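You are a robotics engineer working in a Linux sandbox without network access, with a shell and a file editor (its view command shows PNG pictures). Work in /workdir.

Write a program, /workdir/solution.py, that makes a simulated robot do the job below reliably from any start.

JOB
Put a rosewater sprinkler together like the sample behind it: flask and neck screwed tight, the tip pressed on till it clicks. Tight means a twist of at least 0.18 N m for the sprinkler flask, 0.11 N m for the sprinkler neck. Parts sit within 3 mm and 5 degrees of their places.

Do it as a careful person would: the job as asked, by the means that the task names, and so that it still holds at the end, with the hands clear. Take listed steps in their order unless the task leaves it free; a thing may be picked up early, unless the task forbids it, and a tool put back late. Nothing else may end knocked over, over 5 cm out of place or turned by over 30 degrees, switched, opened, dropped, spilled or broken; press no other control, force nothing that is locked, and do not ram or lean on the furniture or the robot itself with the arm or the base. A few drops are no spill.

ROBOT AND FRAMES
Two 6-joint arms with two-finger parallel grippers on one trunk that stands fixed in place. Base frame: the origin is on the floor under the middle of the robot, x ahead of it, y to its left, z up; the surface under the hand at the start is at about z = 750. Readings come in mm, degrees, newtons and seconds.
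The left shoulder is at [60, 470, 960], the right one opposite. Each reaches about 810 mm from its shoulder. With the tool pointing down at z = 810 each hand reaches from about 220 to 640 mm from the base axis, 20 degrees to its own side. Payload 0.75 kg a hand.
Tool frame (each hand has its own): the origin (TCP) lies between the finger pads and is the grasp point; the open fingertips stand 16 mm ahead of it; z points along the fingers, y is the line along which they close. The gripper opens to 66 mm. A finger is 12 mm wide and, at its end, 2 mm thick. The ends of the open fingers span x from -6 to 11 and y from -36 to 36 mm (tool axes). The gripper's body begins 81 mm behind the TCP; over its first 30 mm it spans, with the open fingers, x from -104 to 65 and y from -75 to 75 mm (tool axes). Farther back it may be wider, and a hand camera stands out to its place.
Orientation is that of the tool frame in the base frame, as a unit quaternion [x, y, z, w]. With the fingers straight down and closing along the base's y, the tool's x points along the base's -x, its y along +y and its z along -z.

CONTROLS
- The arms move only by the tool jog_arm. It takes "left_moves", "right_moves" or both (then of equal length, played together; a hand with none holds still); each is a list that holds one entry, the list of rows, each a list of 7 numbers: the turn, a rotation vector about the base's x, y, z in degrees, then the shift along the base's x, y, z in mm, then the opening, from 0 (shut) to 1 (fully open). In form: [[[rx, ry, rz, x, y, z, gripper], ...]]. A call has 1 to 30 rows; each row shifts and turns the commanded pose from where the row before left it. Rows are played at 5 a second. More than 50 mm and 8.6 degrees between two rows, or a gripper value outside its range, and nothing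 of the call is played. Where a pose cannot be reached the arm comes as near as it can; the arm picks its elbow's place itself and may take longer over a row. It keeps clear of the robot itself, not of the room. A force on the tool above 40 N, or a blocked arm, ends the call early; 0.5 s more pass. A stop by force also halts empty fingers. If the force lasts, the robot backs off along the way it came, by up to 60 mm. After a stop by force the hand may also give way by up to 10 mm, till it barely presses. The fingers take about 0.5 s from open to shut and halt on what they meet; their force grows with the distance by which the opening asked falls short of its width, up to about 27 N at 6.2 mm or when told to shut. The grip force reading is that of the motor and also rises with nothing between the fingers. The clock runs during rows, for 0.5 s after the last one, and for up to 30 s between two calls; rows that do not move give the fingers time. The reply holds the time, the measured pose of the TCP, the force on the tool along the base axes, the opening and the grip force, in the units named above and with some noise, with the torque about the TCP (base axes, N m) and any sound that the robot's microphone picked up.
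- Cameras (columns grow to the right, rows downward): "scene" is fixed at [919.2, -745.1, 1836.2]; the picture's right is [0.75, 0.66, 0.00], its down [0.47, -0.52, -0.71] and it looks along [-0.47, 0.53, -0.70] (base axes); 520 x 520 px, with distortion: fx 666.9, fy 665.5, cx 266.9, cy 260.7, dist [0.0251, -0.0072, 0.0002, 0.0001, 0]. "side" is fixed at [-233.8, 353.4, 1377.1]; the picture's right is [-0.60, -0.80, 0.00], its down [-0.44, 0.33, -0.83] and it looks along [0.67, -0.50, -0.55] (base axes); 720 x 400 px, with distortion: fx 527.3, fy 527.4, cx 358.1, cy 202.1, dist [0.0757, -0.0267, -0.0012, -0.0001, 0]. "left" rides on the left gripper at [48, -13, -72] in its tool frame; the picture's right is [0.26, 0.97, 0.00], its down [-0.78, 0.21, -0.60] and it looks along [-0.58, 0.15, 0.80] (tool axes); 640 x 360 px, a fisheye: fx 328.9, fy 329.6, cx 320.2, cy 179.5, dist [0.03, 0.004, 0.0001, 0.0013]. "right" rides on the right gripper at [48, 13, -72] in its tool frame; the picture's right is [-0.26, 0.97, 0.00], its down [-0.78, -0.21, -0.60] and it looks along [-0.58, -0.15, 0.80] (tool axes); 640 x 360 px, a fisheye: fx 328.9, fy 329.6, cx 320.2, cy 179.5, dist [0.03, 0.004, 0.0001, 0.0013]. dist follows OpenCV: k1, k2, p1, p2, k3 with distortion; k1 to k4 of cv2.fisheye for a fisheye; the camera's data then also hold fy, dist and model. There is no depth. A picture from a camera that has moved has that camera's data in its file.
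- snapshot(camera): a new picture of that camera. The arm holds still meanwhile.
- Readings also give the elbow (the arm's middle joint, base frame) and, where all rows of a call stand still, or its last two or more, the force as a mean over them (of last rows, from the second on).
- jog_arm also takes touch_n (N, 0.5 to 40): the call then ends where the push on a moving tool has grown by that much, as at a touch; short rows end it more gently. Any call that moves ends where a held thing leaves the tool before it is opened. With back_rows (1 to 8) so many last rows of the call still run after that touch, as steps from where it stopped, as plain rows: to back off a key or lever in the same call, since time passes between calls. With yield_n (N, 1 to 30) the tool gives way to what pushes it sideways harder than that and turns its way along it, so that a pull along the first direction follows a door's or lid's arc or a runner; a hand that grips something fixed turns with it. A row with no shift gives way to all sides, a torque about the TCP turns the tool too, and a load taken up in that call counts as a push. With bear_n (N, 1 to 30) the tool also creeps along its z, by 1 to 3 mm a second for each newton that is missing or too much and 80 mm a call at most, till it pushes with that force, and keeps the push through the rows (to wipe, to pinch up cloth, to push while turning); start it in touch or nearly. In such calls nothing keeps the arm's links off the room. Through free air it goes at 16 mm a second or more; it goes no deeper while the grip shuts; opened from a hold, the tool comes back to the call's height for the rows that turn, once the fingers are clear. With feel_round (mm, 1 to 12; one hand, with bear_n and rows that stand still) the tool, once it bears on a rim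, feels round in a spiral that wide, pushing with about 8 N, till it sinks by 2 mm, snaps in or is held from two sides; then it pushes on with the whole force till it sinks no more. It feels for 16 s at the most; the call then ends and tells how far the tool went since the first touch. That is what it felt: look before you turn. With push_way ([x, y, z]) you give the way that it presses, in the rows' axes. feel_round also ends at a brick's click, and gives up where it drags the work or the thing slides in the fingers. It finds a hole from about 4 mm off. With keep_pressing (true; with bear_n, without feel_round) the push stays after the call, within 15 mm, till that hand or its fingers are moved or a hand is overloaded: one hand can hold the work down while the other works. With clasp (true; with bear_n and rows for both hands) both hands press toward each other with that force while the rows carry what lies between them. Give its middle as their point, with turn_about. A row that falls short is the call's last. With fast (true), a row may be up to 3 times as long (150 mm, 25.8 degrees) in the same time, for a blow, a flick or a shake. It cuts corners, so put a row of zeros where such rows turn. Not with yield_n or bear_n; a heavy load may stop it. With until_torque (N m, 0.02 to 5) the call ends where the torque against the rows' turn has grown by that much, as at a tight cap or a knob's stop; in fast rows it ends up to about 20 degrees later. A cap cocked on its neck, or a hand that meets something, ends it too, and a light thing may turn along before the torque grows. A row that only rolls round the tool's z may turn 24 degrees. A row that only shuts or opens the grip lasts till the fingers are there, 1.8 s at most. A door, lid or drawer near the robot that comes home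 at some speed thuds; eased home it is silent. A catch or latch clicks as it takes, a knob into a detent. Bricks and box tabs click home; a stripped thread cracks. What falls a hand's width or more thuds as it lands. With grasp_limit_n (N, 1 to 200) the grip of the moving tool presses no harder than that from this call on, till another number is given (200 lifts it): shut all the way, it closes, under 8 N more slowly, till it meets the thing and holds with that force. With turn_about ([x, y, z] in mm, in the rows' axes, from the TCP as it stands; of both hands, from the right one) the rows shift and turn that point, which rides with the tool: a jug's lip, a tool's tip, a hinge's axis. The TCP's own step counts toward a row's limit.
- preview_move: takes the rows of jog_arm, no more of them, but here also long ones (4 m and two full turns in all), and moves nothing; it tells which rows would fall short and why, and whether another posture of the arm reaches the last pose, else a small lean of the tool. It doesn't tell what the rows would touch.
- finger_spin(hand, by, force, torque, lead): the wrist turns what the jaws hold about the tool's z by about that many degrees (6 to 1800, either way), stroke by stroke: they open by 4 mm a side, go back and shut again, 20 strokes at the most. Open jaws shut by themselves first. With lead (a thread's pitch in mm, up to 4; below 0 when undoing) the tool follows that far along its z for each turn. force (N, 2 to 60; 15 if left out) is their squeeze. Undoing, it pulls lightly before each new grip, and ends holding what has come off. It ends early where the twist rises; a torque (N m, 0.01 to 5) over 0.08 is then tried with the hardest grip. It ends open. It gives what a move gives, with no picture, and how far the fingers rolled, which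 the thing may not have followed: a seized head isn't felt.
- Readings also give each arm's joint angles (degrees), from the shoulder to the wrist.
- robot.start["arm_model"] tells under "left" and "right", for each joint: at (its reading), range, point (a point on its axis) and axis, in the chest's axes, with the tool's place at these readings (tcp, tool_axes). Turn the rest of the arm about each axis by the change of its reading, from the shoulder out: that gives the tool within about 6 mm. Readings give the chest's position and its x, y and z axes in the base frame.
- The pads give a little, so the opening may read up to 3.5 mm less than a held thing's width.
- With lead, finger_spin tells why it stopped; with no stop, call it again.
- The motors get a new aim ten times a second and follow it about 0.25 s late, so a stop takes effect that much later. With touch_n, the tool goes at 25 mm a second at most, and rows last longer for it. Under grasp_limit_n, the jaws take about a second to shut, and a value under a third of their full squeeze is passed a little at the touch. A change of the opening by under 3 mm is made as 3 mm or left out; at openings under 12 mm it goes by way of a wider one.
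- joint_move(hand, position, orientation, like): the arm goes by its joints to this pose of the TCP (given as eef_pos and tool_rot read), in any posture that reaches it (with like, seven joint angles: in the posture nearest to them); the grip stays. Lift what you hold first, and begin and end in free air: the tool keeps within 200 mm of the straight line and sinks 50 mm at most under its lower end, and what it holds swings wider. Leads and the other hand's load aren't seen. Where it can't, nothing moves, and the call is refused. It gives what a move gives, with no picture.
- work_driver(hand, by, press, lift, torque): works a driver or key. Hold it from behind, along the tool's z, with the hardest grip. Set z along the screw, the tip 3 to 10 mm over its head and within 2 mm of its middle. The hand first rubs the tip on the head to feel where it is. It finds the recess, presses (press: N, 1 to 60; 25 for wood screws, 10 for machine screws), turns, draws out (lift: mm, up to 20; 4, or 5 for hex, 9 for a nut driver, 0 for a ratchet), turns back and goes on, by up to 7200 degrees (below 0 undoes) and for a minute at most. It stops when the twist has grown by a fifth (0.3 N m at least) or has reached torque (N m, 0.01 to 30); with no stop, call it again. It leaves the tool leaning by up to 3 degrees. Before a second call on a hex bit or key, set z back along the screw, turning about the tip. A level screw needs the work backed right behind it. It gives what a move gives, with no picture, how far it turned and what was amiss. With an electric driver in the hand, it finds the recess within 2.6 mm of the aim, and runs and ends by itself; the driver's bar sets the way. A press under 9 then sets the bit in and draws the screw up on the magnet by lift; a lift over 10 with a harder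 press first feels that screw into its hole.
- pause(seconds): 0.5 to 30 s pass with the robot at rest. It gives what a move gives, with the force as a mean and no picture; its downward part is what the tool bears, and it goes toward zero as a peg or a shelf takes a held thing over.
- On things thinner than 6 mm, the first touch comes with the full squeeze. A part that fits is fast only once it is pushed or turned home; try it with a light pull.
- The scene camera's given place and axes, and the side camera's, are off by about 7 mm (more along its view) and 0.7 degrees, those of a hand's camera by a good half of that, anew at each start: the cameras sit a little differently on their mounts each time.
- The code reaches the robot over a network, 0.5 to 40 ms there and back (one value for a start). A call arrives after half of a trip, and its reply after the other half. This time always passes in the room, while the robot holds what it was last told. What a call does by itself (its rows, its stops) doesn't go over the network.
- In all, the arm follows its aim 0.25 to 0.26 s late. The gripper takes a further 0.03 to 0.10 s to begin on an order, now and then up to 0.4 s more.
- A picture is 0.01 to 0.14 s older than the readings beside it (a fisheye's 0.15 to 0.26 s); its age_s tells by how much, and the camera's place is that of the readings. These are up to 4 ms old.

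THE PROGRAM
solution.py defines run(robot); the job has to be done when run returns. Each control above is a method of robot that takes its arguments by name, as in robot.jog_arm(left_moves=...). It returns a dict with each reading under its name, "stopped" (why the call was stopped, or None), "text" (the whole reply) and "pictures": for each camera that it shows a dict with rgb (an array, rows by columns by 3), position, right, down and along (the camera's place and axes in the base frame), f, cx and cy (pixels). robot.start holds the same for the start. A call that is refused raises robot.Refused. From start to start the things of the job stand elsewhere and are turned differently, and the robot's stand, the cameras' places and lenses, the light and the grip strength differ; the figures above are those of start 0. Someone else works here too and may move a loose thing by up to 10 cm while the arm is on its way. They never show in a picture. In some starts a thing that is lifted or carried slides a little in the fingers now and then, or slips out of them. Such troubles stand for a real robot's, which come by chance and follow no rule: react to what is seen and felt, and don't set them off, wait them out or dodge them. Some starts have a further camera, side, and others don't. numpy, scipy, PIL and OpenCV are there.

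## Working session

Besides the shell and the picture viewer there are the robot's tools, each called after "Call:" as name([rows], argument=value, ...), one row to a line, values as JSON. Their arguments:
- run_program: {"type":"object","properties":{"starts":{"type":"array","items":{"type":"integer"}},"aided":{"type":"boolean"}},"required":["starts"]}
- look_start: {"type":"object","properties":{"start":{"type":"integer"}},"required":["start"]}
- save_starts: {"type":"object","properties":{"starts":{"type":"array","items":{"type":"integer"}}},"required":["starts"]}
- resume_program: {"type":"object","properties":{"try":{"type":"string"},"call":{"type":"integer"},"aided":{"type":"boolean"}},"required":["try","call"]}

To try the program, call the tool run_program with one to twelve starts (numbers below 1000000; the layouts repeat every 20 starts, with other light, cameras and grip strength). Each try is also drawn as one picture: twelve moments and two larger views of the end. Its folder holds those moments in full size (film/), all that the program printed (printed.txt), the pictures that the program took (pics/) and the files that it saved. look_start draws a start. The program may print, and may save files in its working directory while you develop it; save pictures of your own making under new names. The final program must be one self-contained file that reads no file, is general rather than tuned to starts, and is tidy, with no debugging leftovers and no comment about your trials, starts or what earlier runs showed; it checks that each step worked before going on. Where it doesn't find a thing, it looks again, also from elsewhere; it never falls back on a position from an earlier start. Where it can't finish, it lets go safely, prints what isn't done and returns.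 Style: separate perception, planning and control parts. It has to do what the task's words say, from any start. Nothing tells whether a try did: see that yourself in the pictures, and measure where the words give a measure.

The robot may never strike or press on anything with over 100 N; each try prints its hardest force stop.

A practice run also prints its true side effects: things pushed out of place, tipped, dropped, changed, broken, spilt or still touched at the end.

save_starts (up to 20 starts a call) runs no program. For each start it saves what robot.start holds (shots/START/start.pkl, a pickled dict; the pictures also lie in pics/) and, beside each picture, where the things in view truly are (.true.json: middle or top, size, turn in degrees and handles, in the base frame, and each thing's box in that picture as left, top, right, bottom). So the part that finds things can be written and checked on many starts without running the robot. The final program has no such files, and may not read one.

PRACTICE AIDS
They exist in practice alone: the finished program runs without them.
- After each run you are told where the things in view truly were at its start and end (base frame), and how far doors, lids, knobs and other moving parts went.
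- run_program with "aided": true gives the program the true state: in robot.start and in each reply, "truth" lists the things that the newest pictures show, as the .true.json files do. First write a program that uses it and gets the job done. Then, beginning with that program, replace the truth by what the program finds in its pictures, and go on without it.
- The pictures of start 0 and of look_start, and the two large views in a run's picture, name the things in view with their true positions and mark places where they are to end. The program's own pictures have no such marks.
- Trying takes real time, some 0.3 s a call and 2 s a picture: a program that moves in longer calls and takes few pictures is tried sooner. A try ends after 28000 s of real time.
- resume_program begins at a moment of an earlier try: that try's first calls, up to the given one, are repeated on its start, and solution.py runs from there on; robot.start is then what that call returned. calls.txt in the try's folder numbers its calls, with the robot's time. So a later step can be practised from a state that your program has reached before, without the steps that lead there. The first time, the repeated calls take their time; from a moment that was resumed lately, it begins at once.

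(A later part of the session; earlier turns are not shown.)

```bash
cd /workdir && cat src/d_planning.py
```

```text
# ======================================================================== planning

PAD = np.array([0.0, 0.0, 9.5])


def tool_axes(heading, tilt=0.0, roll=0.0):
    """The tool pointing down, then leaning so that it points toward the heading, then rolled about its own z."""
    return turn(UP * heading) @ turn([0, -tilt, 0]) @ np.diag([-1.0, 1.0, -1.0]) @ turn(UP * roll)


def grasp_pose(part, frame, axes):
    """The tool's pose, with these axes, that has the part's waist between the middles of the pads."""
    return pose(outward(frame, PARTS[part].waist * UP) - axes @ PAD, axes)


def holding_pose(hold, bottom, axes):
    """The tool's pose, with about these axes, in which a part held so stands upright with its bottom at a point."""
    axes = rotation_onto(axes @ hold[:3, 2], UP) @ axes
    return pose(bottom - axes @ hold[:3, 3], axes)


def approach_gap(part):
    return min(OPENING, PARTS[part].width + 24)


class Gripper:
    """Boxes (low corner, high corner) around a gripper, in its tool's axes."""
    BODY = np.array([[[30, -35, -111], [70, 35, -62]], [[-104, -75, -140], [65, 75, -81]],
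                     [[-55, -55, -240], [55, 55, -140]]], float)
    FINGER = np.array([[[-7, 0, 0], [12, 9, 17]], [[-14, 0, -20], [16, 18, 0]],
                       [[-23, 0, -45], [22, 32, -20]], [[-32, 0, -81], [30, 42, -45]]], float)

    @classmethod
    def fingers(cls, gap):
        one = cls.FINGER + [0, gap / 2, 0]
        return np.concatenate([one, np.sort(one * [1, -1, 1], axis=1)])

    @classmethod
    def skin(cls, tool):
        """Points all over an open gripper at this pose."""
        shares = np.array(list(product(np.linspace(0, 1, 5), repeat=3)))
        return outward(tool, np.vstack([low + shares * (high - low) for low, high in (*cls.BODY, *cls.fingers(OPENING))]))

    @staticmethod
    def around(shape, hold):
        heights = np.linspace(0, shape.height, 4)
        rings = [outward(hold, [[x * r, y * r, z] for x, y in ((1, 0), (0, 1), (-1, 0), (0, -1)) for z in (a, b)])
                 for a, b in zip(heights, heights[1:]) for r in [max(map(shape.radius_at, np.linspace(a, b, 5)))]]
        return np.array([[ring.min(0), ring.max(0)] for ring in rings])

    @staticmethod
    def distance(boxes, tool, points):
        """From the nearest point to the nearest box; below zero by how deep it lies inside."""
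        if not len(points):
            return np.inf
        beyond = np.abs(inward(tool, points)[:, None] - boxes.mean(1)) - (boxes[:, 1] - boxes[:, 0]) / 2
        return float((np.linalg.norm(np.maximum(beyond, 0), axis=2) + np.minimum(beyond.max(2), 0)).min())

    @staticmethod
    def lowest(boxes, tool):
        return float(tool[2, 3] + np.minimum(boxes[:, 0] * tool[2, :3], boxes[:, 1] * tool[2, :3]).sum(1).min())


class Room:
    """What a hand has to keep clear of: the known things, and whatever may stand around the work area."""
    FENCE_DISTANCE, FENCE_HEIGHT = 75.0, 215.0

    def __init__(self, belief, area, hands):
        self.points = {name: outward(belief.pose(name), body.shape.skin)
                       for name, body in belief.bodies.items() if belief.carrier(name) in (None, *hands)}
        self.points.update({hand: Gripper.skin(belief.pose(hand)) for hand in hands})
        ring = np.array([turn(UP * angle)[:2, 0] for angle in range(0, 360, 20)]) * self.FENCE_DISTANCE
        corners = cv2.convexHull((area[:, None] + ring).reshape(-1, 2).astype(np.float32))[:, 0]
        posts = np.vstack([np.linspace(a, b, int(np.linalg.norm(b - a) / 30) + 1, endpoint=False)
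                           for a, b in zip(corners, np.roll(corners, 1, axis=0))])
        self.fence = np.array([[x, y, TABLE_Z + z] for x, y in posts if x > area[:, 0].min() - 20
                               for z in np.linspace(35, self.FENCE_HEIGHT, 6)])

    def clearance(self, tool, gap, load=None, touching=()):
        """The fingers and their load may come close to the things that they are to touch; the rest may not."""
        front = Gripper.fingers(gap) if load is None else np.concatenate([Gripper.fingers(gap), load])
        others = [points for name, points in self.points.items() if name not in touching]
        return min(Gripper.distance(Gripper.BODY, tool, np.vstack(list(self.points.values()))),
                   Gripper.distance(front, tool, np.vstack(others)),
                   Gripper.lowest(Gripper.BODY, tool) - TABLE_Z - Board.felt_z,
                   np.inf if touching else Gripper.lowest(front, tool) - TABLE_Z - Board.felt_z)

    def risk(self, tool):
        return max(0.0, 15 - Gripper.distance(Gripper.BODY, tool, self.fence)) / 12


class Planner:
    """Chooses places, grips, views and ways. Poses are true ones; postures are joint angles as they will read."""
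    UPRIGHT_REACH = 548.0
    EASY_ELBOW = 58.0
    TILTS = (0, 12, 20, 28, 36, 44)
    LEAST_CLEARANCE = 6.0

    def __init__(self, belief):
        self.belief = belief
        self.area = np.zeros((0, 2))

    def mark_area(self):
        """The table is sure to be there between the places where the boards and the foot have stood."""
        belief = self.belief
        rim = [belief.position("foot")[:2] + SHAPES["foot"].radius * turn(UP * a)[:2, 0] for a in range(0, 360, 30)]
        corners = [outward(belief.pose(name), np.c_[SHAPES[name].corners, np.zeros(4)])[:, :2] for name in BOARDS]
        self.area = cv2.convexHull(np.vstack([self.area, rim, *corners]).astype(np.float32))[:, 0]

    def room(self, *hands):
        """The room as it stands, with these hands in it."""
        return Room(self.belief, self.area, hands)

    def heading(self, hand, point):
        return bearing(point - self.belief.chains[hand].shoulder)

    def reach(self, hand, point):
        return np.linalg.norm((point - self.belief.chains[hand].shoulder)[..., :2], axis=-1)

    # ---------------------------------------------------------------- postures

    def posture(self, hand, goal, seed=None, spare=1.0):
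        """The posture for a pose, or None where the arm would be stretched, at a limit or near a singular place."""
        chain = self.belief.chains[hand]
        if seed is None:
            heading = self.heading(hand, goal[:3, 3] - 200 * goal[:3, 2])
            roll = -bearing(tool_axes(heading).T @ rotation_onto(goal[:3, 2], -UP) @ goal[:3, 0])
            seed = np.array([heading, 25, 75, 0, 70, roll])
        joints = chain.solve(goal, seed)
        if joints is None:
            return None
        joints = joints - self.belief.joint_error(hand, joints - self.belief.joint_error(hand, joints))
        low = np.maximum(chain.limits[:, 0] + 3, [-175, -175, 24 + 14 * spare, -110, 8 + 12 * spare, -175])
        high = np.minimum(chain.limits[:, 1] - 3, [175, 175, 175, 110, 175, 175])
        return joints if (joints > low).all() and (joints < high).all() else None

    def pose_at(self, hand, joints):
        return self.belief.chains[hand].forward(joints + self.belief.joint_error(hand, joints))

    def line(self, hand, joints, goal, step):
        """Postures along the straight way from a posture to a pose, or None."""
        start = self.pose_at(hand, joints)
        change = difference(goal, start)
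        count = int(max(np.linalg.norm(change[3:]) / step, np.linalg.norm(change[:3]) / 5)) + 1
        path = [joints]
        for share in np.arange(1, count + 1) / count:
            between = pose(start[:3, 3] + share * change[3:], turn(share * change[:3]) @ start[:3, :3])
            path.append(self.posture(hand, between, path[-1], spare=0.0))
            if path[-1] is None:
                return None
        return path[1:]

    def above(self, hand, tool, height):
        """The pose at a height straight over another, leaning outward as far as it takes to reach there."""
        across = turn(UP * self.heading(hand, tool[:3, 3]))[:, 1]
        for lean in range(0, 41, 5):
            top = pose([*tool[:2, 3], height], turn(-lean * across) @ tool[:3, :3])
            if self.posture(hand, top, spare=0.7) is not None:
                break
        return top

    def _raised(self, hand, joints, height):
        tool = self.pose_at(hand, joints)
        return [] if tool[2, 3] > height - 5 else self.line(hand, joints, self.above(hand, tool, height), 22)

    def route(self, hand, goal, gap, load=None):
        """Postures that lead up, across and down to a pose, no higher than it takes to stay clear of things."""
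        start, end, room = self.belief.joints[hand], self.posture(hand, goal, spare=0.5), self.room(OTHER[hand])
        if end is None:
            return None
        heights = [self.pose_at(hand, joints)[2, 3] for joints in (start, end)]
        for height in np.arange(min(heights), 1140, 20):
            up, down = self._raised(hand, start, height), self._raised(hand, end, height)
            if up is None or down is None:
                break
            first, last = ([start, *up][-1], [end, *down][-1])
            across = np.linspace(first, last, int(np.abs((last - first) * [1, 1, 1, 0.7, 0.7, 0.4]).sum() / 4) + 3)
            tools = [self.pose_at(hand, joints) for joints in across]
            risks = [room.risk(tool) for tool in tools]
            if (max(risks) <= max(risks[0], risks[-1]) + 0.5
                    and min(room.clearance(tool, gap, load) for tool in tools) > 14):
                return [*up, *across[1:], *[end, *down][-2::-1]]
        return None

    # ---------------------------------------------------------------- grips

    def _strain(self, hand, tool, rise, room, gap, touching):
        """The cost of working at a pose and of coming straight down to it from so much higher; None if it can't be."""
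        joints = self.posture(hand, tool)
        if joints is None or self.posture(hand, shifted(tool, rise * UP), joints) is None:
            return None
        clearance = min(room.clearance(shifted(tool, share * rise * UP), gap, None, touching) for share in (0, 0.5, 1))
        if clearance < self.LEAST_CLEARANCE:
            return None
        return (max(0.0, 18 - clearance) / 5 + room.risk(tool) + max(0.0, self.EASY_ELBOW - joints[2]) / 12
                + abs(joints[3]) / 60 + abs(joints[5]) / 120)

    def _best_axes(self, hand, point, tilt, pose_for, rise, room, gap, touching):
        best = None
        for offset in sorted(range(-160, 161, 20), key=abs):
            if best and best[0] < abs(offset) / 150:
                break
            tool = pose_for(tool_axes(self.heading(hand, point) + offset, tilt))
            cost = self._strain(hand, tool, rise, room, gap, touching)
            if cost is not None and (best is None or cost < best[0]):
                best = cost, tool[:3, :3]
        return best

    def taking(self, hand, part, tilt, room):
        """Cost and axes of the best way for a hand to take a standing part with this tilt, or None."""
        frame = self.belief.pose(part)
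        touching = (*self.belief.stack(part), self.belief.bodies[part].parent or part)
        return self._best_axes(hand, frame[:3, 3], tilt, lambda axes: grasp_pose(part, frame, axes), 30,
                               room, approach_gap(part), touching)

    def putting(self, hand, part, hold, bottom, room):
        """Cost and axes of the best way to set a part, held so, down at a point, or None."""
        tilt = np.arctan2(-hold[0, 2], -hold[2, 2]) / DEG
        rise = 25 if part == "foot" else SHAPES[PARTS[part].base].height - PARTS[part].loose + 12
        return self._best_axes(hand, bottom, tilt, lambda axes: holding_pose(hold, bottom, axes), rise,
                               room, approach_gap(part), (part, *self.belief.stack("foot")))

    def grip(self, part, bottom):
        """The hand and the axes with which to take a part so that it can be put down at a point, or None."""
        room, best = self.room(), None
        for tilt in self.TILTS:
            for hand in HANDS:
                cost = tilt / 20 + (0.7 if tilt and PARTS[part].twist else 0.0)
                farthest = max(self.reach(hand, bottom), self.reach(hand, self.belief.position(part)))
                if (best and best[0] < cost) or farthest > 595 + 205 * np.sin(tilt * DEG):
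                    continue
                hold = inverse(grasp_pose(part, np.eye(4), tool_axes(0, tilt)))
                putting = self.putting(hand, part, hold, bottom, room)
                taking = putting and self.taking(hand, part, tilt, room)
                if taking and (best is None or cost + putting[0] + taking[0] < best[0]):
                    best = cost + putting[0] + taking[0], hand, taking[1]
        return best

    # ---------------------------------------------------------------- places

    def driver(self, point):
        """The hand that can best stand upright over a point to screw there, or None."""
        hand = min(HANDS, key=lambda hand: self.reach(hand, point))
        return hand if self.reach(hand, point) < self.UPRIGHT_REACH + 12 else None

    def sites(self):
        """Free spots for the foot where a hand can screw, the best first."""
        belief, low, high = self.belief, self.area.min(0), self.area.max(0)
        spots = np.array([[x, y, TABLE_Z] for x in np.arange(low[0], high[0], 6) for y in np.arange(low[1], high[1], 6)])
        spots = np.vstack([belief.position("foot"), spots])
        table = cv2.convexHull(np.float32([*self.area, low, [low[0], high[1]]]))
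        inside = np.array([cv2.pointPolygonTest(table, (float(x), float(y)), True) for x, y, _ in spots])
        free = np.min([np.linalg.norm(np.maximum(np.abs(inward(belief.pose(name), spots)[:, :2]) - SHAPES[name].half, 0), axis=1)
                       for name in BOARDS], axis=0) - SHAPES["foot"].radius
        reach = {hand: self.reach(hand, spots) for hand in HANDS}
        near, far = np.minimum(*reach.values()), np.maximum(*reach.values())
        cost = (np.maximum(near - 515, 0) / 20 + np.maximum(far - 600, 0) / 50 + np.maximum(25 - free, 0) / 10
                + np.maximum(36 - inside, 0) / 10 + np.linalg.norm(spots - spots[0], axis=1) / 300)
        cost[1:] += 1.0
        for part in list(PARTS)[1:]:
            if part not in belief.stack("foot"):
                cost += np.maximum(125 - np.linalg.norm((spots - belief.position(part))[:, :2], axis=1), 0) / 40
        fits = (near < self.UPRIGHT_REACH) & (far < 700) & (inside > 20) & (free > 10)
        if "sample" in belief.bodies:
            fits &= np.linalg.norm(spots - belief.position("sample"), axis=1) > 165
        return spots[fits][np.argsort(cost[fits])]

    # ---------------------------------------------------------------- views

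    def view(self, hand, point, distance, tilt=0.0, offset=0.0, sight=22.0):
        """The tool's pose from which its camera has a point so many degrees off the way that the fingers point."""
        axes = tool_axes(self.heading(hand, point) + offset, tilt)
        line = axes @ [-np.sin(sight * DEG), 0, np.cos(sight * DEG)]
        return pose(point - distance * line - axes @ self.belief.mounts[hand][:3, 3], axes)

    def lookout(self, hand, point):
        """A pose from which a hand watches the other one work at a point, across that one's own view; or None."""
        room, worker, views = self.room(OTHER[hand]), self.belief.pose(OTHER[hand]), []
        for distance, tilt, offset in product((220, 260, 300, 340), (34, 26, 18, 10), range(-45, 46, 15)):
            tool = self.view(hand, point, distance, tilt, offset, sight=36.0)
            alike = abs(unit(tool[:2, 0]) @ unit(worker[:2, 0]))
            views.append((distance / 80 - tilt / 16 + abs(offset) / 90 + 2 * alike ** 2 + 3 * room.risk(tool), tool))
        for _, tool in sorted(views, key=lambda view: view[0]):
            if room.clearance(tool, OPENING) > 40 and self.posture(hand, tool) is not None:
                return tool
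        return None
```

```bash
cd /workdir && cat src/e_control.py
```

```text
# ======================================================================== control: one arm

class Arm:
    """Drives one arm to true poses, making up for the sag and the dead bands of its soft joints."""
    DEAD_BAND = np.array([0.14, 0.85, 0.2, 0.08, 0.15, 0.1])
    FINEST = np.array([0.04, 0.06, 0.06, 0.08, 0.08, 0.1])
    STIFFNESS = np.array([1.5, 3.5, 3.5, 0.5, 1.2, 0.3])

    def __init__(self, hand, robot, eyes, planner):
        self.hand, self.robot, self.eyes, self.planner = hand, robot, eyes, planner
        self.belief, self.chain = eyes.belief, eyes.belief.chains[hand]
        side = 1 if hand == "left" else -1
        self.home = pose([250, 300 * side, 1080], tool_axes(-40 * side))
        self.command = read_pose(eyes.reading, hand)
        self.sag = np.array([0.0, -1.0, -0.3, 0.0, 0.0, 0.0])
        self.opening = min(1.0, self.read("finger_gap") / OPENING)

    def read(self, name):
        return self.eyes.reading[self.hand + "_" + name]

    @property
    def joints(self):
        return self.belief.joints[self.hand]

    @property
    def tool(self):
        return self.belief.pose(self.hand)

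    def begin(self):
        """Goes home by its joints, after which the commanded pose is known exactly."""
        self.eyes.note(self.robot.joint_move(hand=self.hand, position=self.home[:3, 3].tolist(),
                                             orientation=Rotation.from_matrix(self.home[:3, :3]).as_quat().tolist()))
        self.command = self.home

    def _play(self, commands, rest=0, **options):
        """Plays commanded poses as rows, then so many rows that stand still. Returns why it was stopped, if it was."""
        commands = [*commands, *[[self.command, *commands][-1]] * rest]
        for first in range(0, len(commands), 30):
            batch = [self.command, *commands[first:first + 30]]
            rows = [[*difference(b, a).tolist(), self.opening] for a, b in zip(batch, batch[1:])]
            reply = self.robot.jog_arm(**{self.hand + "_moves": [rows]}, **options)
            self.eyes.note(reply)
            self.command = batch[-1]
            if reply["stopped"]:
                measured = "now the measured one" in reply["text"]
                self.command = read_pose(reply, self.hand) if measured else self.chain.forward(self.joints + self.sag)
                return reply["stopped"]
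        return None

    def _follow(self, path, push=0.0, free=True, rest=0):
        if path is None:
            raise Setback(f"the {self.hand} hand finds no way")
        path = np.array(path)
        steps = np.diff([self.joints, *path], axis=0)
        bend = self.chain.forward_rates(path[-1])[1][5] / DEG / 1000 * -push / self.STIFFNESS
        ways = np.where(np.abs(bend) > 0.05, np.sign(bend), np.clip(steps * len(path) / self.FINEST, -1, 1))
        aims = [self.command, *(self.chain.forward(aim) for aim in path + self.sag + bend + ways * self.DEAD_BAND)]
        commands = []
        for a, b in zip(aims, aims[1:]):
            change = difference(b, a)
            count = int(max(np.linalg.norm(change[3:]) / 45, np.linalg.norm(change[:3]) / 8)) + 1
            commands += [pose(a[:3, 3] + share * change[3:], turn(share * change[:3]) @ a[:3, :3])
                         for share in np.arange(1, count + 1) / count]
        stopped = self._play(commands, rest)
        if stopped:
            raise Setback(f"the {self.hand} arm was stopped: {stopped}")
        if free:
            gain = 0.8 if np.abs(steps[:, :5].sum(0)).max() > 4 else 0.35
            self.sag = np.clip(self.sag + gain * np.abs(ways[-1]) * (path[-1] - self.joints), -4, 4)

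    def go(self, goal, step=12.0, **manner):
        """Goes straight to a pose; push (N) adds a downward force, and free tells that nothing is being touched."""
        self._follow(self.planner.line(self.hand, self.joints, goal, step), **manner)

    def travel(self, goal, load=None):
        """Goes to a pose over whatever is in the way and comes to rest there."""
        self._follow(self.planner.route(self.hand, goal, self.read("finger_gap"), load), rest=2)

    def settle(self, goal, tolerance=0.6, tries=5):
        """Corrects until the tool is at a pose."""
        for _ in range(tries):
            miss = difference(goal, self.tool)
            if np.linalg.norm(miss[3:5]) < tolerance and abs(miss[5]) < 2 * tolerance and np.abs(miss[:2]).max() < tolerance:
                return
            self.go(goal, step=4.0)

    def press(self, force, goal=None):
        """Bears down with about this force where the tool stands; zero takes the force off."""
        self.go(self.tool if goal is None else goal, push=force, free=False, rest=1)

    def roll(self, angle, step=20.0, **options):
        """Turns the tool about its own z. Returns why it was stopped, if it was."""
        count = int(abs(angle) / step) + 1
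        return self._play([self.command @ pose(rotation=turn(UP * angle * k / count)) for k in range(1, count + 1)], **options)

    def set_gap(self, gap):
        self.opening = float(min(1.0, gap / OPENING))
        self._play([], rest=4)


# ======================================================================== control: the job

class Assembler:
    """Carries out the steps of the job and checks each of them."""
    ON_PEG = (0.3, 0.3, 0.01, 0.5, 0.5, 0.2)
    ON_TABLE = (0.02, 0.02, 0.01, 2.0, 2.0, 0.1)
    ON_STUD = (0.7, 0.7, 0.01, 0.4, 0.4, 1.5)
    IN_HAND = (1.5, 1.5, 0.01, 0.8, 0.8, 0.7)
    NUDGED = (0, 0, 0, 1.5, 1.5, 0)
    STROKE_START, STROKE_END = 160.0, -130.0

    def __init__(self, robot):
        self.eyes = Eyes(robot)
        self.belief = self.eyes.belief
        self.planner = Planner(self.belief)
        self.arms = {hand: Arm(hand, robot, self.eyes, self.planner) for hand in HANDS}

    def load(self, hand):
        held = [name for name, body in self.belief.bodies.items() if body.parent == hand]
        return Gripper.around(SHAPES[held[0]], self.belief.relative(held[0], hand)) if held else None

    def use(self, hand):
        """The arm of a hand, with the other one out of its way."""
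        for other, arm in self.arms.items():
            if other != hand and np.linalg.norm((arm.tool - arm.home)[:3, 3]) > 40:
                arm.travel(arm.home, self.load(other))
        return self.arms[hand]

    def height(self, part):
        return self.belief.relative(part, PARTS[part].base)[2, 3]

    # ---------------------------------------------------------------- taking

    def close_in(self, arm, part, axes):
        """Comes down around a standing part, looking on the way, and shuts the fingers on it."""
        def grasp(rise):
            return shifted(grasp_pose(part, self.belief.pose(part), axes), rise * UP)
        for rise in (22, 7):
            arm.go(grasp(rise), rest=2)
            self.eyes.look(arm.hand)
        arm.settle(grasp(0))
        arm.set_gap(0)
        self.check_grip(arm, part)

    def check_grip(self, arm, part):
        if not -4.5 < arm.read("finger_gap") - PARTS[part].width < 1.5:
            raise Setback(f"the {part} is not in the {arm.hand} hand")

    def hover(self, arm, part, axes):
        """Goes with open fingers to just over a part, and looks at it."""
        arm.set_gap(approach_gap(part))
        top = max(self.belief.position(name)[2] + SHAPES[name].height for name in self.belief.stack(part))
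        grasp = grasp_pose(part, self.belief.pose(part), axes)
        arm.travel(self.planner.above(arm.hand, grasp, max(top + 35, grasp[2, 3] + 60)))
        self.eyes.look(arm.hand)

    def take(self, part, bottom):
        grip = self.planner.grip(part, bottom)
        if grip is None:
            raise Setback(f"no grip for the {part} is in reach")
        _, hand, axes = grip
        arm = self.use(hand)
        self.hover(arm, part, axes)
        self.close_in(arm, part, axes)
        self.belief.hand_over(part, hand, self.IN_HAND)
        self.eyes.look(hand)
        start = arm.tool
        arm.go(shifted(start, 20 * UP), step=3, free=False)
        arm.go(shifted(start, 34 * UP), step=5, rest=2)
        self.check_grip(arm, part)
        self.belief.loosen(part, self.IN_HAND)
        self.eyes.look(hand)
        return arm

    # ---------------------------------------------------------------- putting

    def carry(self, arm, part, bottom):
        """Brings a held part upright to a point; returns the tool's axes there."""
        putting = self.planner.putting(arm.hand, part, self.belief.relative(part, arm.hand), bottom, self.planner.room())
        if putting is None:
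            raise Setback(f"the {part} cannot be put down as it is held")
        return putting[1]

    def let_go(self, arm, part):
        arm.press(0)
        arm.set_gap(approach_gap(part))
        top = max(self.belief.position(name)[2] + SHAPES[name].height for name in self.belief.stack(part))
        arm.go(shifted(arm.tool, 12 * UP), step=6, free=False)
        arm.go(self.planner.above(arm.hand, arm.tool, max(top + 25, arm.tool[2, 3] + 15)), rest=2)

    def move_foot(self, site):
        arm = self.take("foot", site)
        axes = self.carry(arm, "foot", site)

        def over(height):
            return holding_pose(self.belief.relative("foot", arm.hand), site + height * UP, axes)
        arm.travel(over(28), self.load(arm.hand))
        self.check_grip(arm, "foot")
        self.belief.loosen("foot", self.IN_HAND)
        self.eyes.look(arm.hand)
        arm.go(over(5), step=5)
        arm.go(over(-2), step=2, free=False)
        self.belief.put("foot", SHAPES["foot"], None, pose([*self.belief.position("foot")[:2], TABLE_Z]), self.ON_TABLE)
        self.let_go(arm, "foot")
        self.eyes.look(arm.hand)

    def watch(self, arm, point):
        """Brings the other hand to where it sees a point from the side. Returns the cameras that see the point."""
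        other = self.arms[OTHER[arm.hand]]
        lookout = self.planner.lookout(other.hand, point)
        if lookout is None:
            return [arm.hand]
        other.travel(lookout)
        return [arm.hand, other.hand]

    def put_on(self, arm, part):
        """Lowers a held part over the stud of its base until it rests."""
        belief, base, rest = self.belief, PARTS[part].base, PARTS[part].loose
        entry = SHAPES[base].height
        axes = self.carry(arm, part, belief.position(base) + rest * UP)

        def over(height):
            return holding_pose(belief.relative(part, arm.hand), outward(belief.pose(base), height * UP), axes)

        def look(loosen=True):
            self.check_grip(arm, part)
            if loosen:
                belief.loosen(part, self.IN_HAND)
                belief.loosen("foot", self.NUDGED)
            for camera in cameras:
                self.eyes.look(camera)
            self.trace(arm, part)

        arm.travel(self.planner.above(arm.hand, over(entry), over(entry + 30)[2, 3]), self.load(arm.hand))
        cameras = self.watch(arm, outward(belief.pose(base), entry * UP))
        look()
        for _ in range(6):
            arm.go(over(entry + 14), step=5, rest=2)
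            look(loosen=False)
            arm.go(over(entry + 7), step=2, rest=2)
            look(loosen=False)
            arm.settle(over(entry + 3))
            arm.go(over(entry - 4), step=1.5, free=False, rest=1)
            self.trace(arm, part)
            for push in (0, 1.5, 3):
                if self.height(part) > rest + 0.5 and (push < 2 or self.height(part) < entry - 3):
                    deepest = rest - 1 if self.height(part) < entry - 3 else self.height(part) - 3
                    arm.go(over(deepest), step=2, push=push, free=False, rest=1)
                    self.trace(arm, part)
            look()
            if self.height(part) < rest + 1.5:
                return cameras
            arm.go(shifted(arm.tool, (entry + 16 - self.height(part)) * UP), step=3, free=False, rest=2)
            look()
        raise Setback(f"the {part} does not go onto the {base}")

    def seat(self, part, height):
        self.belief.put(part, SHAPES[part], PARTS[part].base, pose(height * UP), self.ON_STUD)
        self.belief.loosen("foot", self.NUDGED)

    # ---------------------------------------------------------------- screwing

    def screw(self, part, holder, cameras):
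        hand = self.planner.driver(self.belief.position("foot"))
        holding = holder.hand == hand and angle_between(holder.tool[:3, 2], -UP) < 2.5
        if not holding:
            self.let_go(holder, part)
            for camera in cameras:
                self.eyes.look(camera)
            self.trace(holder, part)
        arm, turned = self.use(hand), 0.0
        heading = self.planner.heading(hand, self.belief.position("foot"))
        if not holding:
            self.hover(arm, part, tool_axes(heading))
        for _ in range(9):
            if not holding:
                arm.go(shifted(grasp_pose(part, self.belief.pose(part), tool_axes(heading + arm.joints[5])), 26 * UP))
                arm.roll(arm.joints[5] - self.STROKE_START)
                self.close_in(arm, part, tool_axes(heading + self.STROKE_START))
            holding, start = False, arm.joints[5]
            arm.press(6)
            self.trace(arm, part)
            tight = arm.roll(start - self.STROKE_END, until_torque=0.08) and self.tighten(arm, part)
            turned += start - arm.joints[5]
            self.trace(arm, part, turned)
            self.belief.loosen("foot", self.NUDGED)
            self.belief.loosen(part, (0, 0, 0, 0, 0, 1.0))
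            if tight:
                self.let_go(arm, part)
                self.eyes.look(hand)
                self.trace(arm, part)
                return
            arm.press(0)
            arm.set_gap(approach_gap(part))
            arm.go(shifted(arm.tool, 10 * UP), step=6, free=False)
        raise Setback(f"the {part} does not get tight")

    def tighten(self, arm, part):
        arm.press(6)
        for _ in range(10):
            arm.roll(3.0)
            self.trace(arm, part)
        return True

    def trace(self, *args):
        pass
```

```bash
cd /workdir && cat devtruth.py dev3.py e11.py tools.py
```

```text
TRUTH_NAMES={'sprinkler foot':'foot','sprinkler flask':'flask','copper bead':'bead','green petal collar':'collar','sprinkler neck':'neck','pierced sprinkler tip':'tip','long peg board':'long board','small peg board':'small board','sample sprinkler':'sample','sample sign':'sign','water jug':'jug'}
def tdict(tr): return {TRUTH_NAMES.get(t['name'],t['name']):t for t in tr}
def seed_truth(B,T,sig=3.):
    for b in BOARDS:
        pegs=SHAPES[b].pegs; a,c=list(pegs)[0],list(pegs)[-1]; d=np.array(T[c]['centre'][:2])-T[a]['centre'][:2]
        B.put(b,SHAPES[b],None,pose([*T[b]['centre'][:2],TABLE_Z],turn(UP*np.degrees(np.arctan2(d[1],d[0])))),[.02,.02,2,sig,sig,.1])
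        for n,(u,z) in pegs.items(): B.put(n,SHAPES[n],b,pose([u,0,z]),[.3,.3,.01,.5,.5,.2])
    B.put('foot',SHAPES['foot'],None,pose([*T['foot']['centre'][:2],TABLE_Z]),[.02,.02,.01,sig,sig,.1])
def overlay(B,pic,rgb,sc=1,names=None):
    im=cv2.resize(rgb,None,fx=sc,fy=sc,interpolation=cv2.INTER_CUBIC); o=B.outline(pic,names or list(B.bodies))
    for uv in (o['pixel'] if o else []): cv2.circle(im,tuple(np.round(((uv+.5)*sc-.5)*8).astype(int)),5,(255,0,255),-1,cv2.LINE_AA,3)
    return im
np.set_printoptions(precision=2,suppress=True,linewidth=200)

import pickle,time,traceback
class Spy:
    """robot proxy that logs calls"""
    def __init__(s,robot): s.r=robot; s.start=robot.start; s.Refused=robot.Refused; s.log=[('start',{},robot.start)]; s.T=tdict(robot.start.get('truth',[])); s.rgb=None; s.notes=[]
    def __getattr__(s,name):
        def f(**k):
            r=getattr(s.r,name)(**k); s.log.append((name,k,{a:b for a,b in r.items() if a!='pictures'})); s.T.update(tdict(r.get('truth',[])))
            if name=='snapshot': s.rgb=r['pictures'][k['camera']]['rgb']
            else:
                x=' | '.join(l for l in r['text'].split('\n') if not l.startswith(('left_','right_','clock','chest','left joints','right joints','stops so')))
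                if x: print('   !#%d'%(len(s.log)-1),x[:260])
            return r
        return f
NPIC=[0]
def spy_on(robot):
    R=Spy(robot); look0=Eyes.look; pic0=Eyes.picture
    def picture(s,c): s.lastpic=pic0(s,c); NPIC[0]+=1; return s.lastpic
    def look(s,c,*a,**k):
        fit=look0(s,c,*a,**k); B=s.belief; held=[n for n,b in B.bodies.items() if b.parent==c]
        print('  look',NPIC[0],'#%d'%(len(R.log)-1),c[0],' '.join('%s:%.2f'%(k[:4],v[0]) for k,v in fit.items() if v[1]>8),*['hold %s %s'%(B.relative(n,c)[:3,3],B.relative(n,c)[:2,2]*57.3) for n in held])
        cv2.imwrite('o%02d.jpg'%NPIC[0],overlay(B,s.lastpic,R.rgb)[...,::-1]); return fit
    Eyes.look=look; Eyes.picture=picture
    def trace(s,arm,part,*x):
        B=s.belief; rel=B.relative(part,PARTS[part].base); t=R.T.get(part)
        print('    ',part,'#%d'%(len(R.log)-1),'rel',rel[:3,3],'tilt %.1f'%angle_between(rel[:3,2],UP),'z %.1f roll %.1f lag %.1f'%(arm.tool[2,3],arm.joints[5],arm.chain.solve(arm.command,arm.joints)[5]-arm.joints[5]),'F',arm.read('force'),'Tz',arm.read('torque')[2],'gap',arm.read('finger_gap'),*x,'' if t is None else 'T y%d t%d z%d'%(t['yaw'],t['tilt'],t['foot_top_z'][0]))
    Assembler.trace=trace
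    return R
def coarse_pin(B,pic,names,rng=70):
    o=B.outline(pic,names,6); 
    if o is None: return []
    k=(o['name']!='fingers')&(o['kind']==LIMB)
    if k.sum()<25: return []
    G=np.pad(cv2.GaussianBlur(pic.materials[...,:4],(0,0),1.5),((rng+5,rng+5),(rng+5,rng+5),(0,0)),'edge'); sc=0
    for uv,n,m in zip(o['pixel'][k],o['normal'][k],o['material'][k]):
        for sg in(1,-1):
            a=np.round(uv-sg*3*n).astype(int)+5; sc=sc+sg*G[a[1]:a[1]+2*rng+1:2,a[0]:a[0]+2*rng+1:2,m]
    i=np.unravel_index(sc.argmax(),sc.shape); sh=np.array(i[::-1])*2.-rng
    if sc.max()/k.sum()<.25: return []
    return [(names[0],np.zeros(3),pic.lens.project(inward(B.camera_frame(pic)[0],B.position(names[0])))+sh)]
def dev_survey(A,R):
    B=A.belief; P=A.planner; seed_truth(B,R.T); P.mark_area(); pics=[]
    for arm in A.arms.values(): arm.begin()
    for h,b in zip(HANDS,BOARDS):
        p=(2*B.position(b)+B.position('foot'))/3; arm=A.use(h)
        for i,(dist,dy,tl) in enumerate([(330,0,0),(300,35,15),(280,-35,0),(250,0,25)]):
            arm.travel(P.view(h,p,dist,tl,dy)); pic=A.eyes.picture(h); pics.append(pic)
            B.observe(pic,list(B.bodies),[x for b in BOARDS for x in coarse_pin(B,pic,[b,*SHAPES[b].pegs])] if i<2 else [])
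    q=dict(B.joints); B.forget_certainty()
    for pic in pics: B.follow(pic.joints); B.observe(pic,list(B.bodies))
    B.follow(q)
def run(robot):
    R=spy_on(robot); A=Assembler(R); B=A.belief; P=A.planner
    try:
        dev_survey(A,R); site=P.sites()[0]; print('site',site,B.position('foot'))
        if np.linalg.norm(site-B.position('foot'))>1: A.move_foot(site)
        for part in list(PARTS)[1:]:
            p=PARTS[part]; arm=A.take(part,B.position(p.base)+p.loose*UP); print('TOOK',part,arm.hand); cams=A.put_on(arm,part); A.seat(part,p.loose)
            if p.twist: A.screw(part,arm,cams)
            elif part=='tip':
                A.eyes.look(arm.hand); T=arm.tool
                for F in(3,6,9,12,15,18,21):
                    arm.press(F,pose([*T[:2,3],arm.tool[2,3]],T[:3,:3])); A.trace(arm,part,F,arm.tool[:2,3]-T[:2,3])
                A.let_go(arm,part); [A.eyes.look(c) for c in cams]; A.trace(arm,part)
            else: A.let_go(arm,part); [A.eyes.look(c) for c in cams]; A.trace(arm,part)
        A.use(None)
    finally: pickle.dump(R.log,open('log.pkl','wb'))
import pickle, json, glob, numpy as np, cv2
def load(s): return pickle.load(open(f'/workdir/shots/{s}/start.pkl','rb'))
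def truth(s):
    th={}
    for f in glob.glob(f'/workdir/shots/{s}/pics/*.true.json'):
        for t in json.load(open(f))['things']: th[t['name']]=t
    return th
def boxes(s,cam):
    return {t['name']:t.get('box') for t in json.load(open(f'/workdir/shots/{s}/pics/000_{cam}.true.json'))['things']}
def save(name,rgb): cv2.imwrite('/workdir/v/'+name+'.png',cv2.cvtColor(np.ascontiguousarray(rgb),cv2.COLOR_RGB2BGR))
def grid(ims,n):
    h=max(i.shape[0] for i in ims); w=max(i.shape[1] for i in ims)
    rows=(len(ims)+n-1)//n
    out=np.zeros((rows*h,n*w,3),np.uint8)
    for k,i in enumerate(ims):
        if i.ndim==2: i=np.dstack([i]*3)
        out[k//n*h:k//n*h+i.shape[0],k%n*w:k%n*w+i.shape[1]]=i
    return out
def plot(series,w=900,h=150):
    im=np.full((h,w,3),255,np.uint8); lo=min(np.min(s) for s in series); hi=max(np.max(s) for s in series)+1e-9
    for s,col in zip(series,[(255,0,0),(0,0,255),(0,150,0),(0,0,0),(200,120,0),(150,0,150)]):
        P=np.c_[np.linspace(40,w-1,len(s)),(hi-np.array(s))/(hi-lo)*(h-10)+5].astype(np.int32); cv2.polylines(im,[P],False,col,1,cv2.LINE_AA)
    cv2.putText(im,'%.2f'%hi,(0,12),0,.4,(0,0,0)); cv2.putText(im,'%.2f'%lo,(0,h-3),0,.4,(0,0,0)); im[-1]=0
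    return im
```

```bash
cd /workdir && ls runs/026* runs/026*/* | head -40; sed -n 1,400p runs/026*/*/printed.txt 2>/dev/null | cut -c1-200 | head -330 | tail -230
```

```text
runs/026_start4/calls.txt
runs/026_start4/film.png
runs/026_start4/log.pkl
runs/026_start4/o09.jpg
runs/026_start4/o10.jpg
runs/026_start4/o11.jpg
runs/026_start4/o12.jpg
runs/026_start4/o13.jpg
runs/026_start4/printed.txt
runs/026_start4/solution.py
runs/026_start7/calls.txt
runs/026_start7/film.png
runs/026_start7/log.pkl
runs/026_start7/o09.jpg
runs/026_start7/o10.jpg
runs/026_start7/o100.jpg
runs/026_start7/o101.jpg
runs/026_start7/o102.jpg
runs/026_start7/o103.jpg
runs/026_start7/o104.jpg
runs/026_start7/o105.jpg
runs/026_start7/o106.jpg
runs/026_start7/o107.jpg
runs/026_start7/o108.jpg
runs/026_start7/o109.jpg
runs/026_start7/o11.jpg
runs/026_start7/o110.jpg
runs/026_start7/o111.jpg
runs/026_start7/o112.jpg
runs/026_start7/o113.jpg
runs/026_start7/o114.jpg
runs/026_start7/o115.jpg
runs/026_start7/o116.jpg
runs/026_start7/o12.jpg
runs/026_start7/o13.jpg
runs/026_start7/o14.jpg
runs/026_start7/o15.jpg
runs/026_start7/o16.jpg
runs/026_start7/o17.jpg
runs/026_start7/o18.jpg
```

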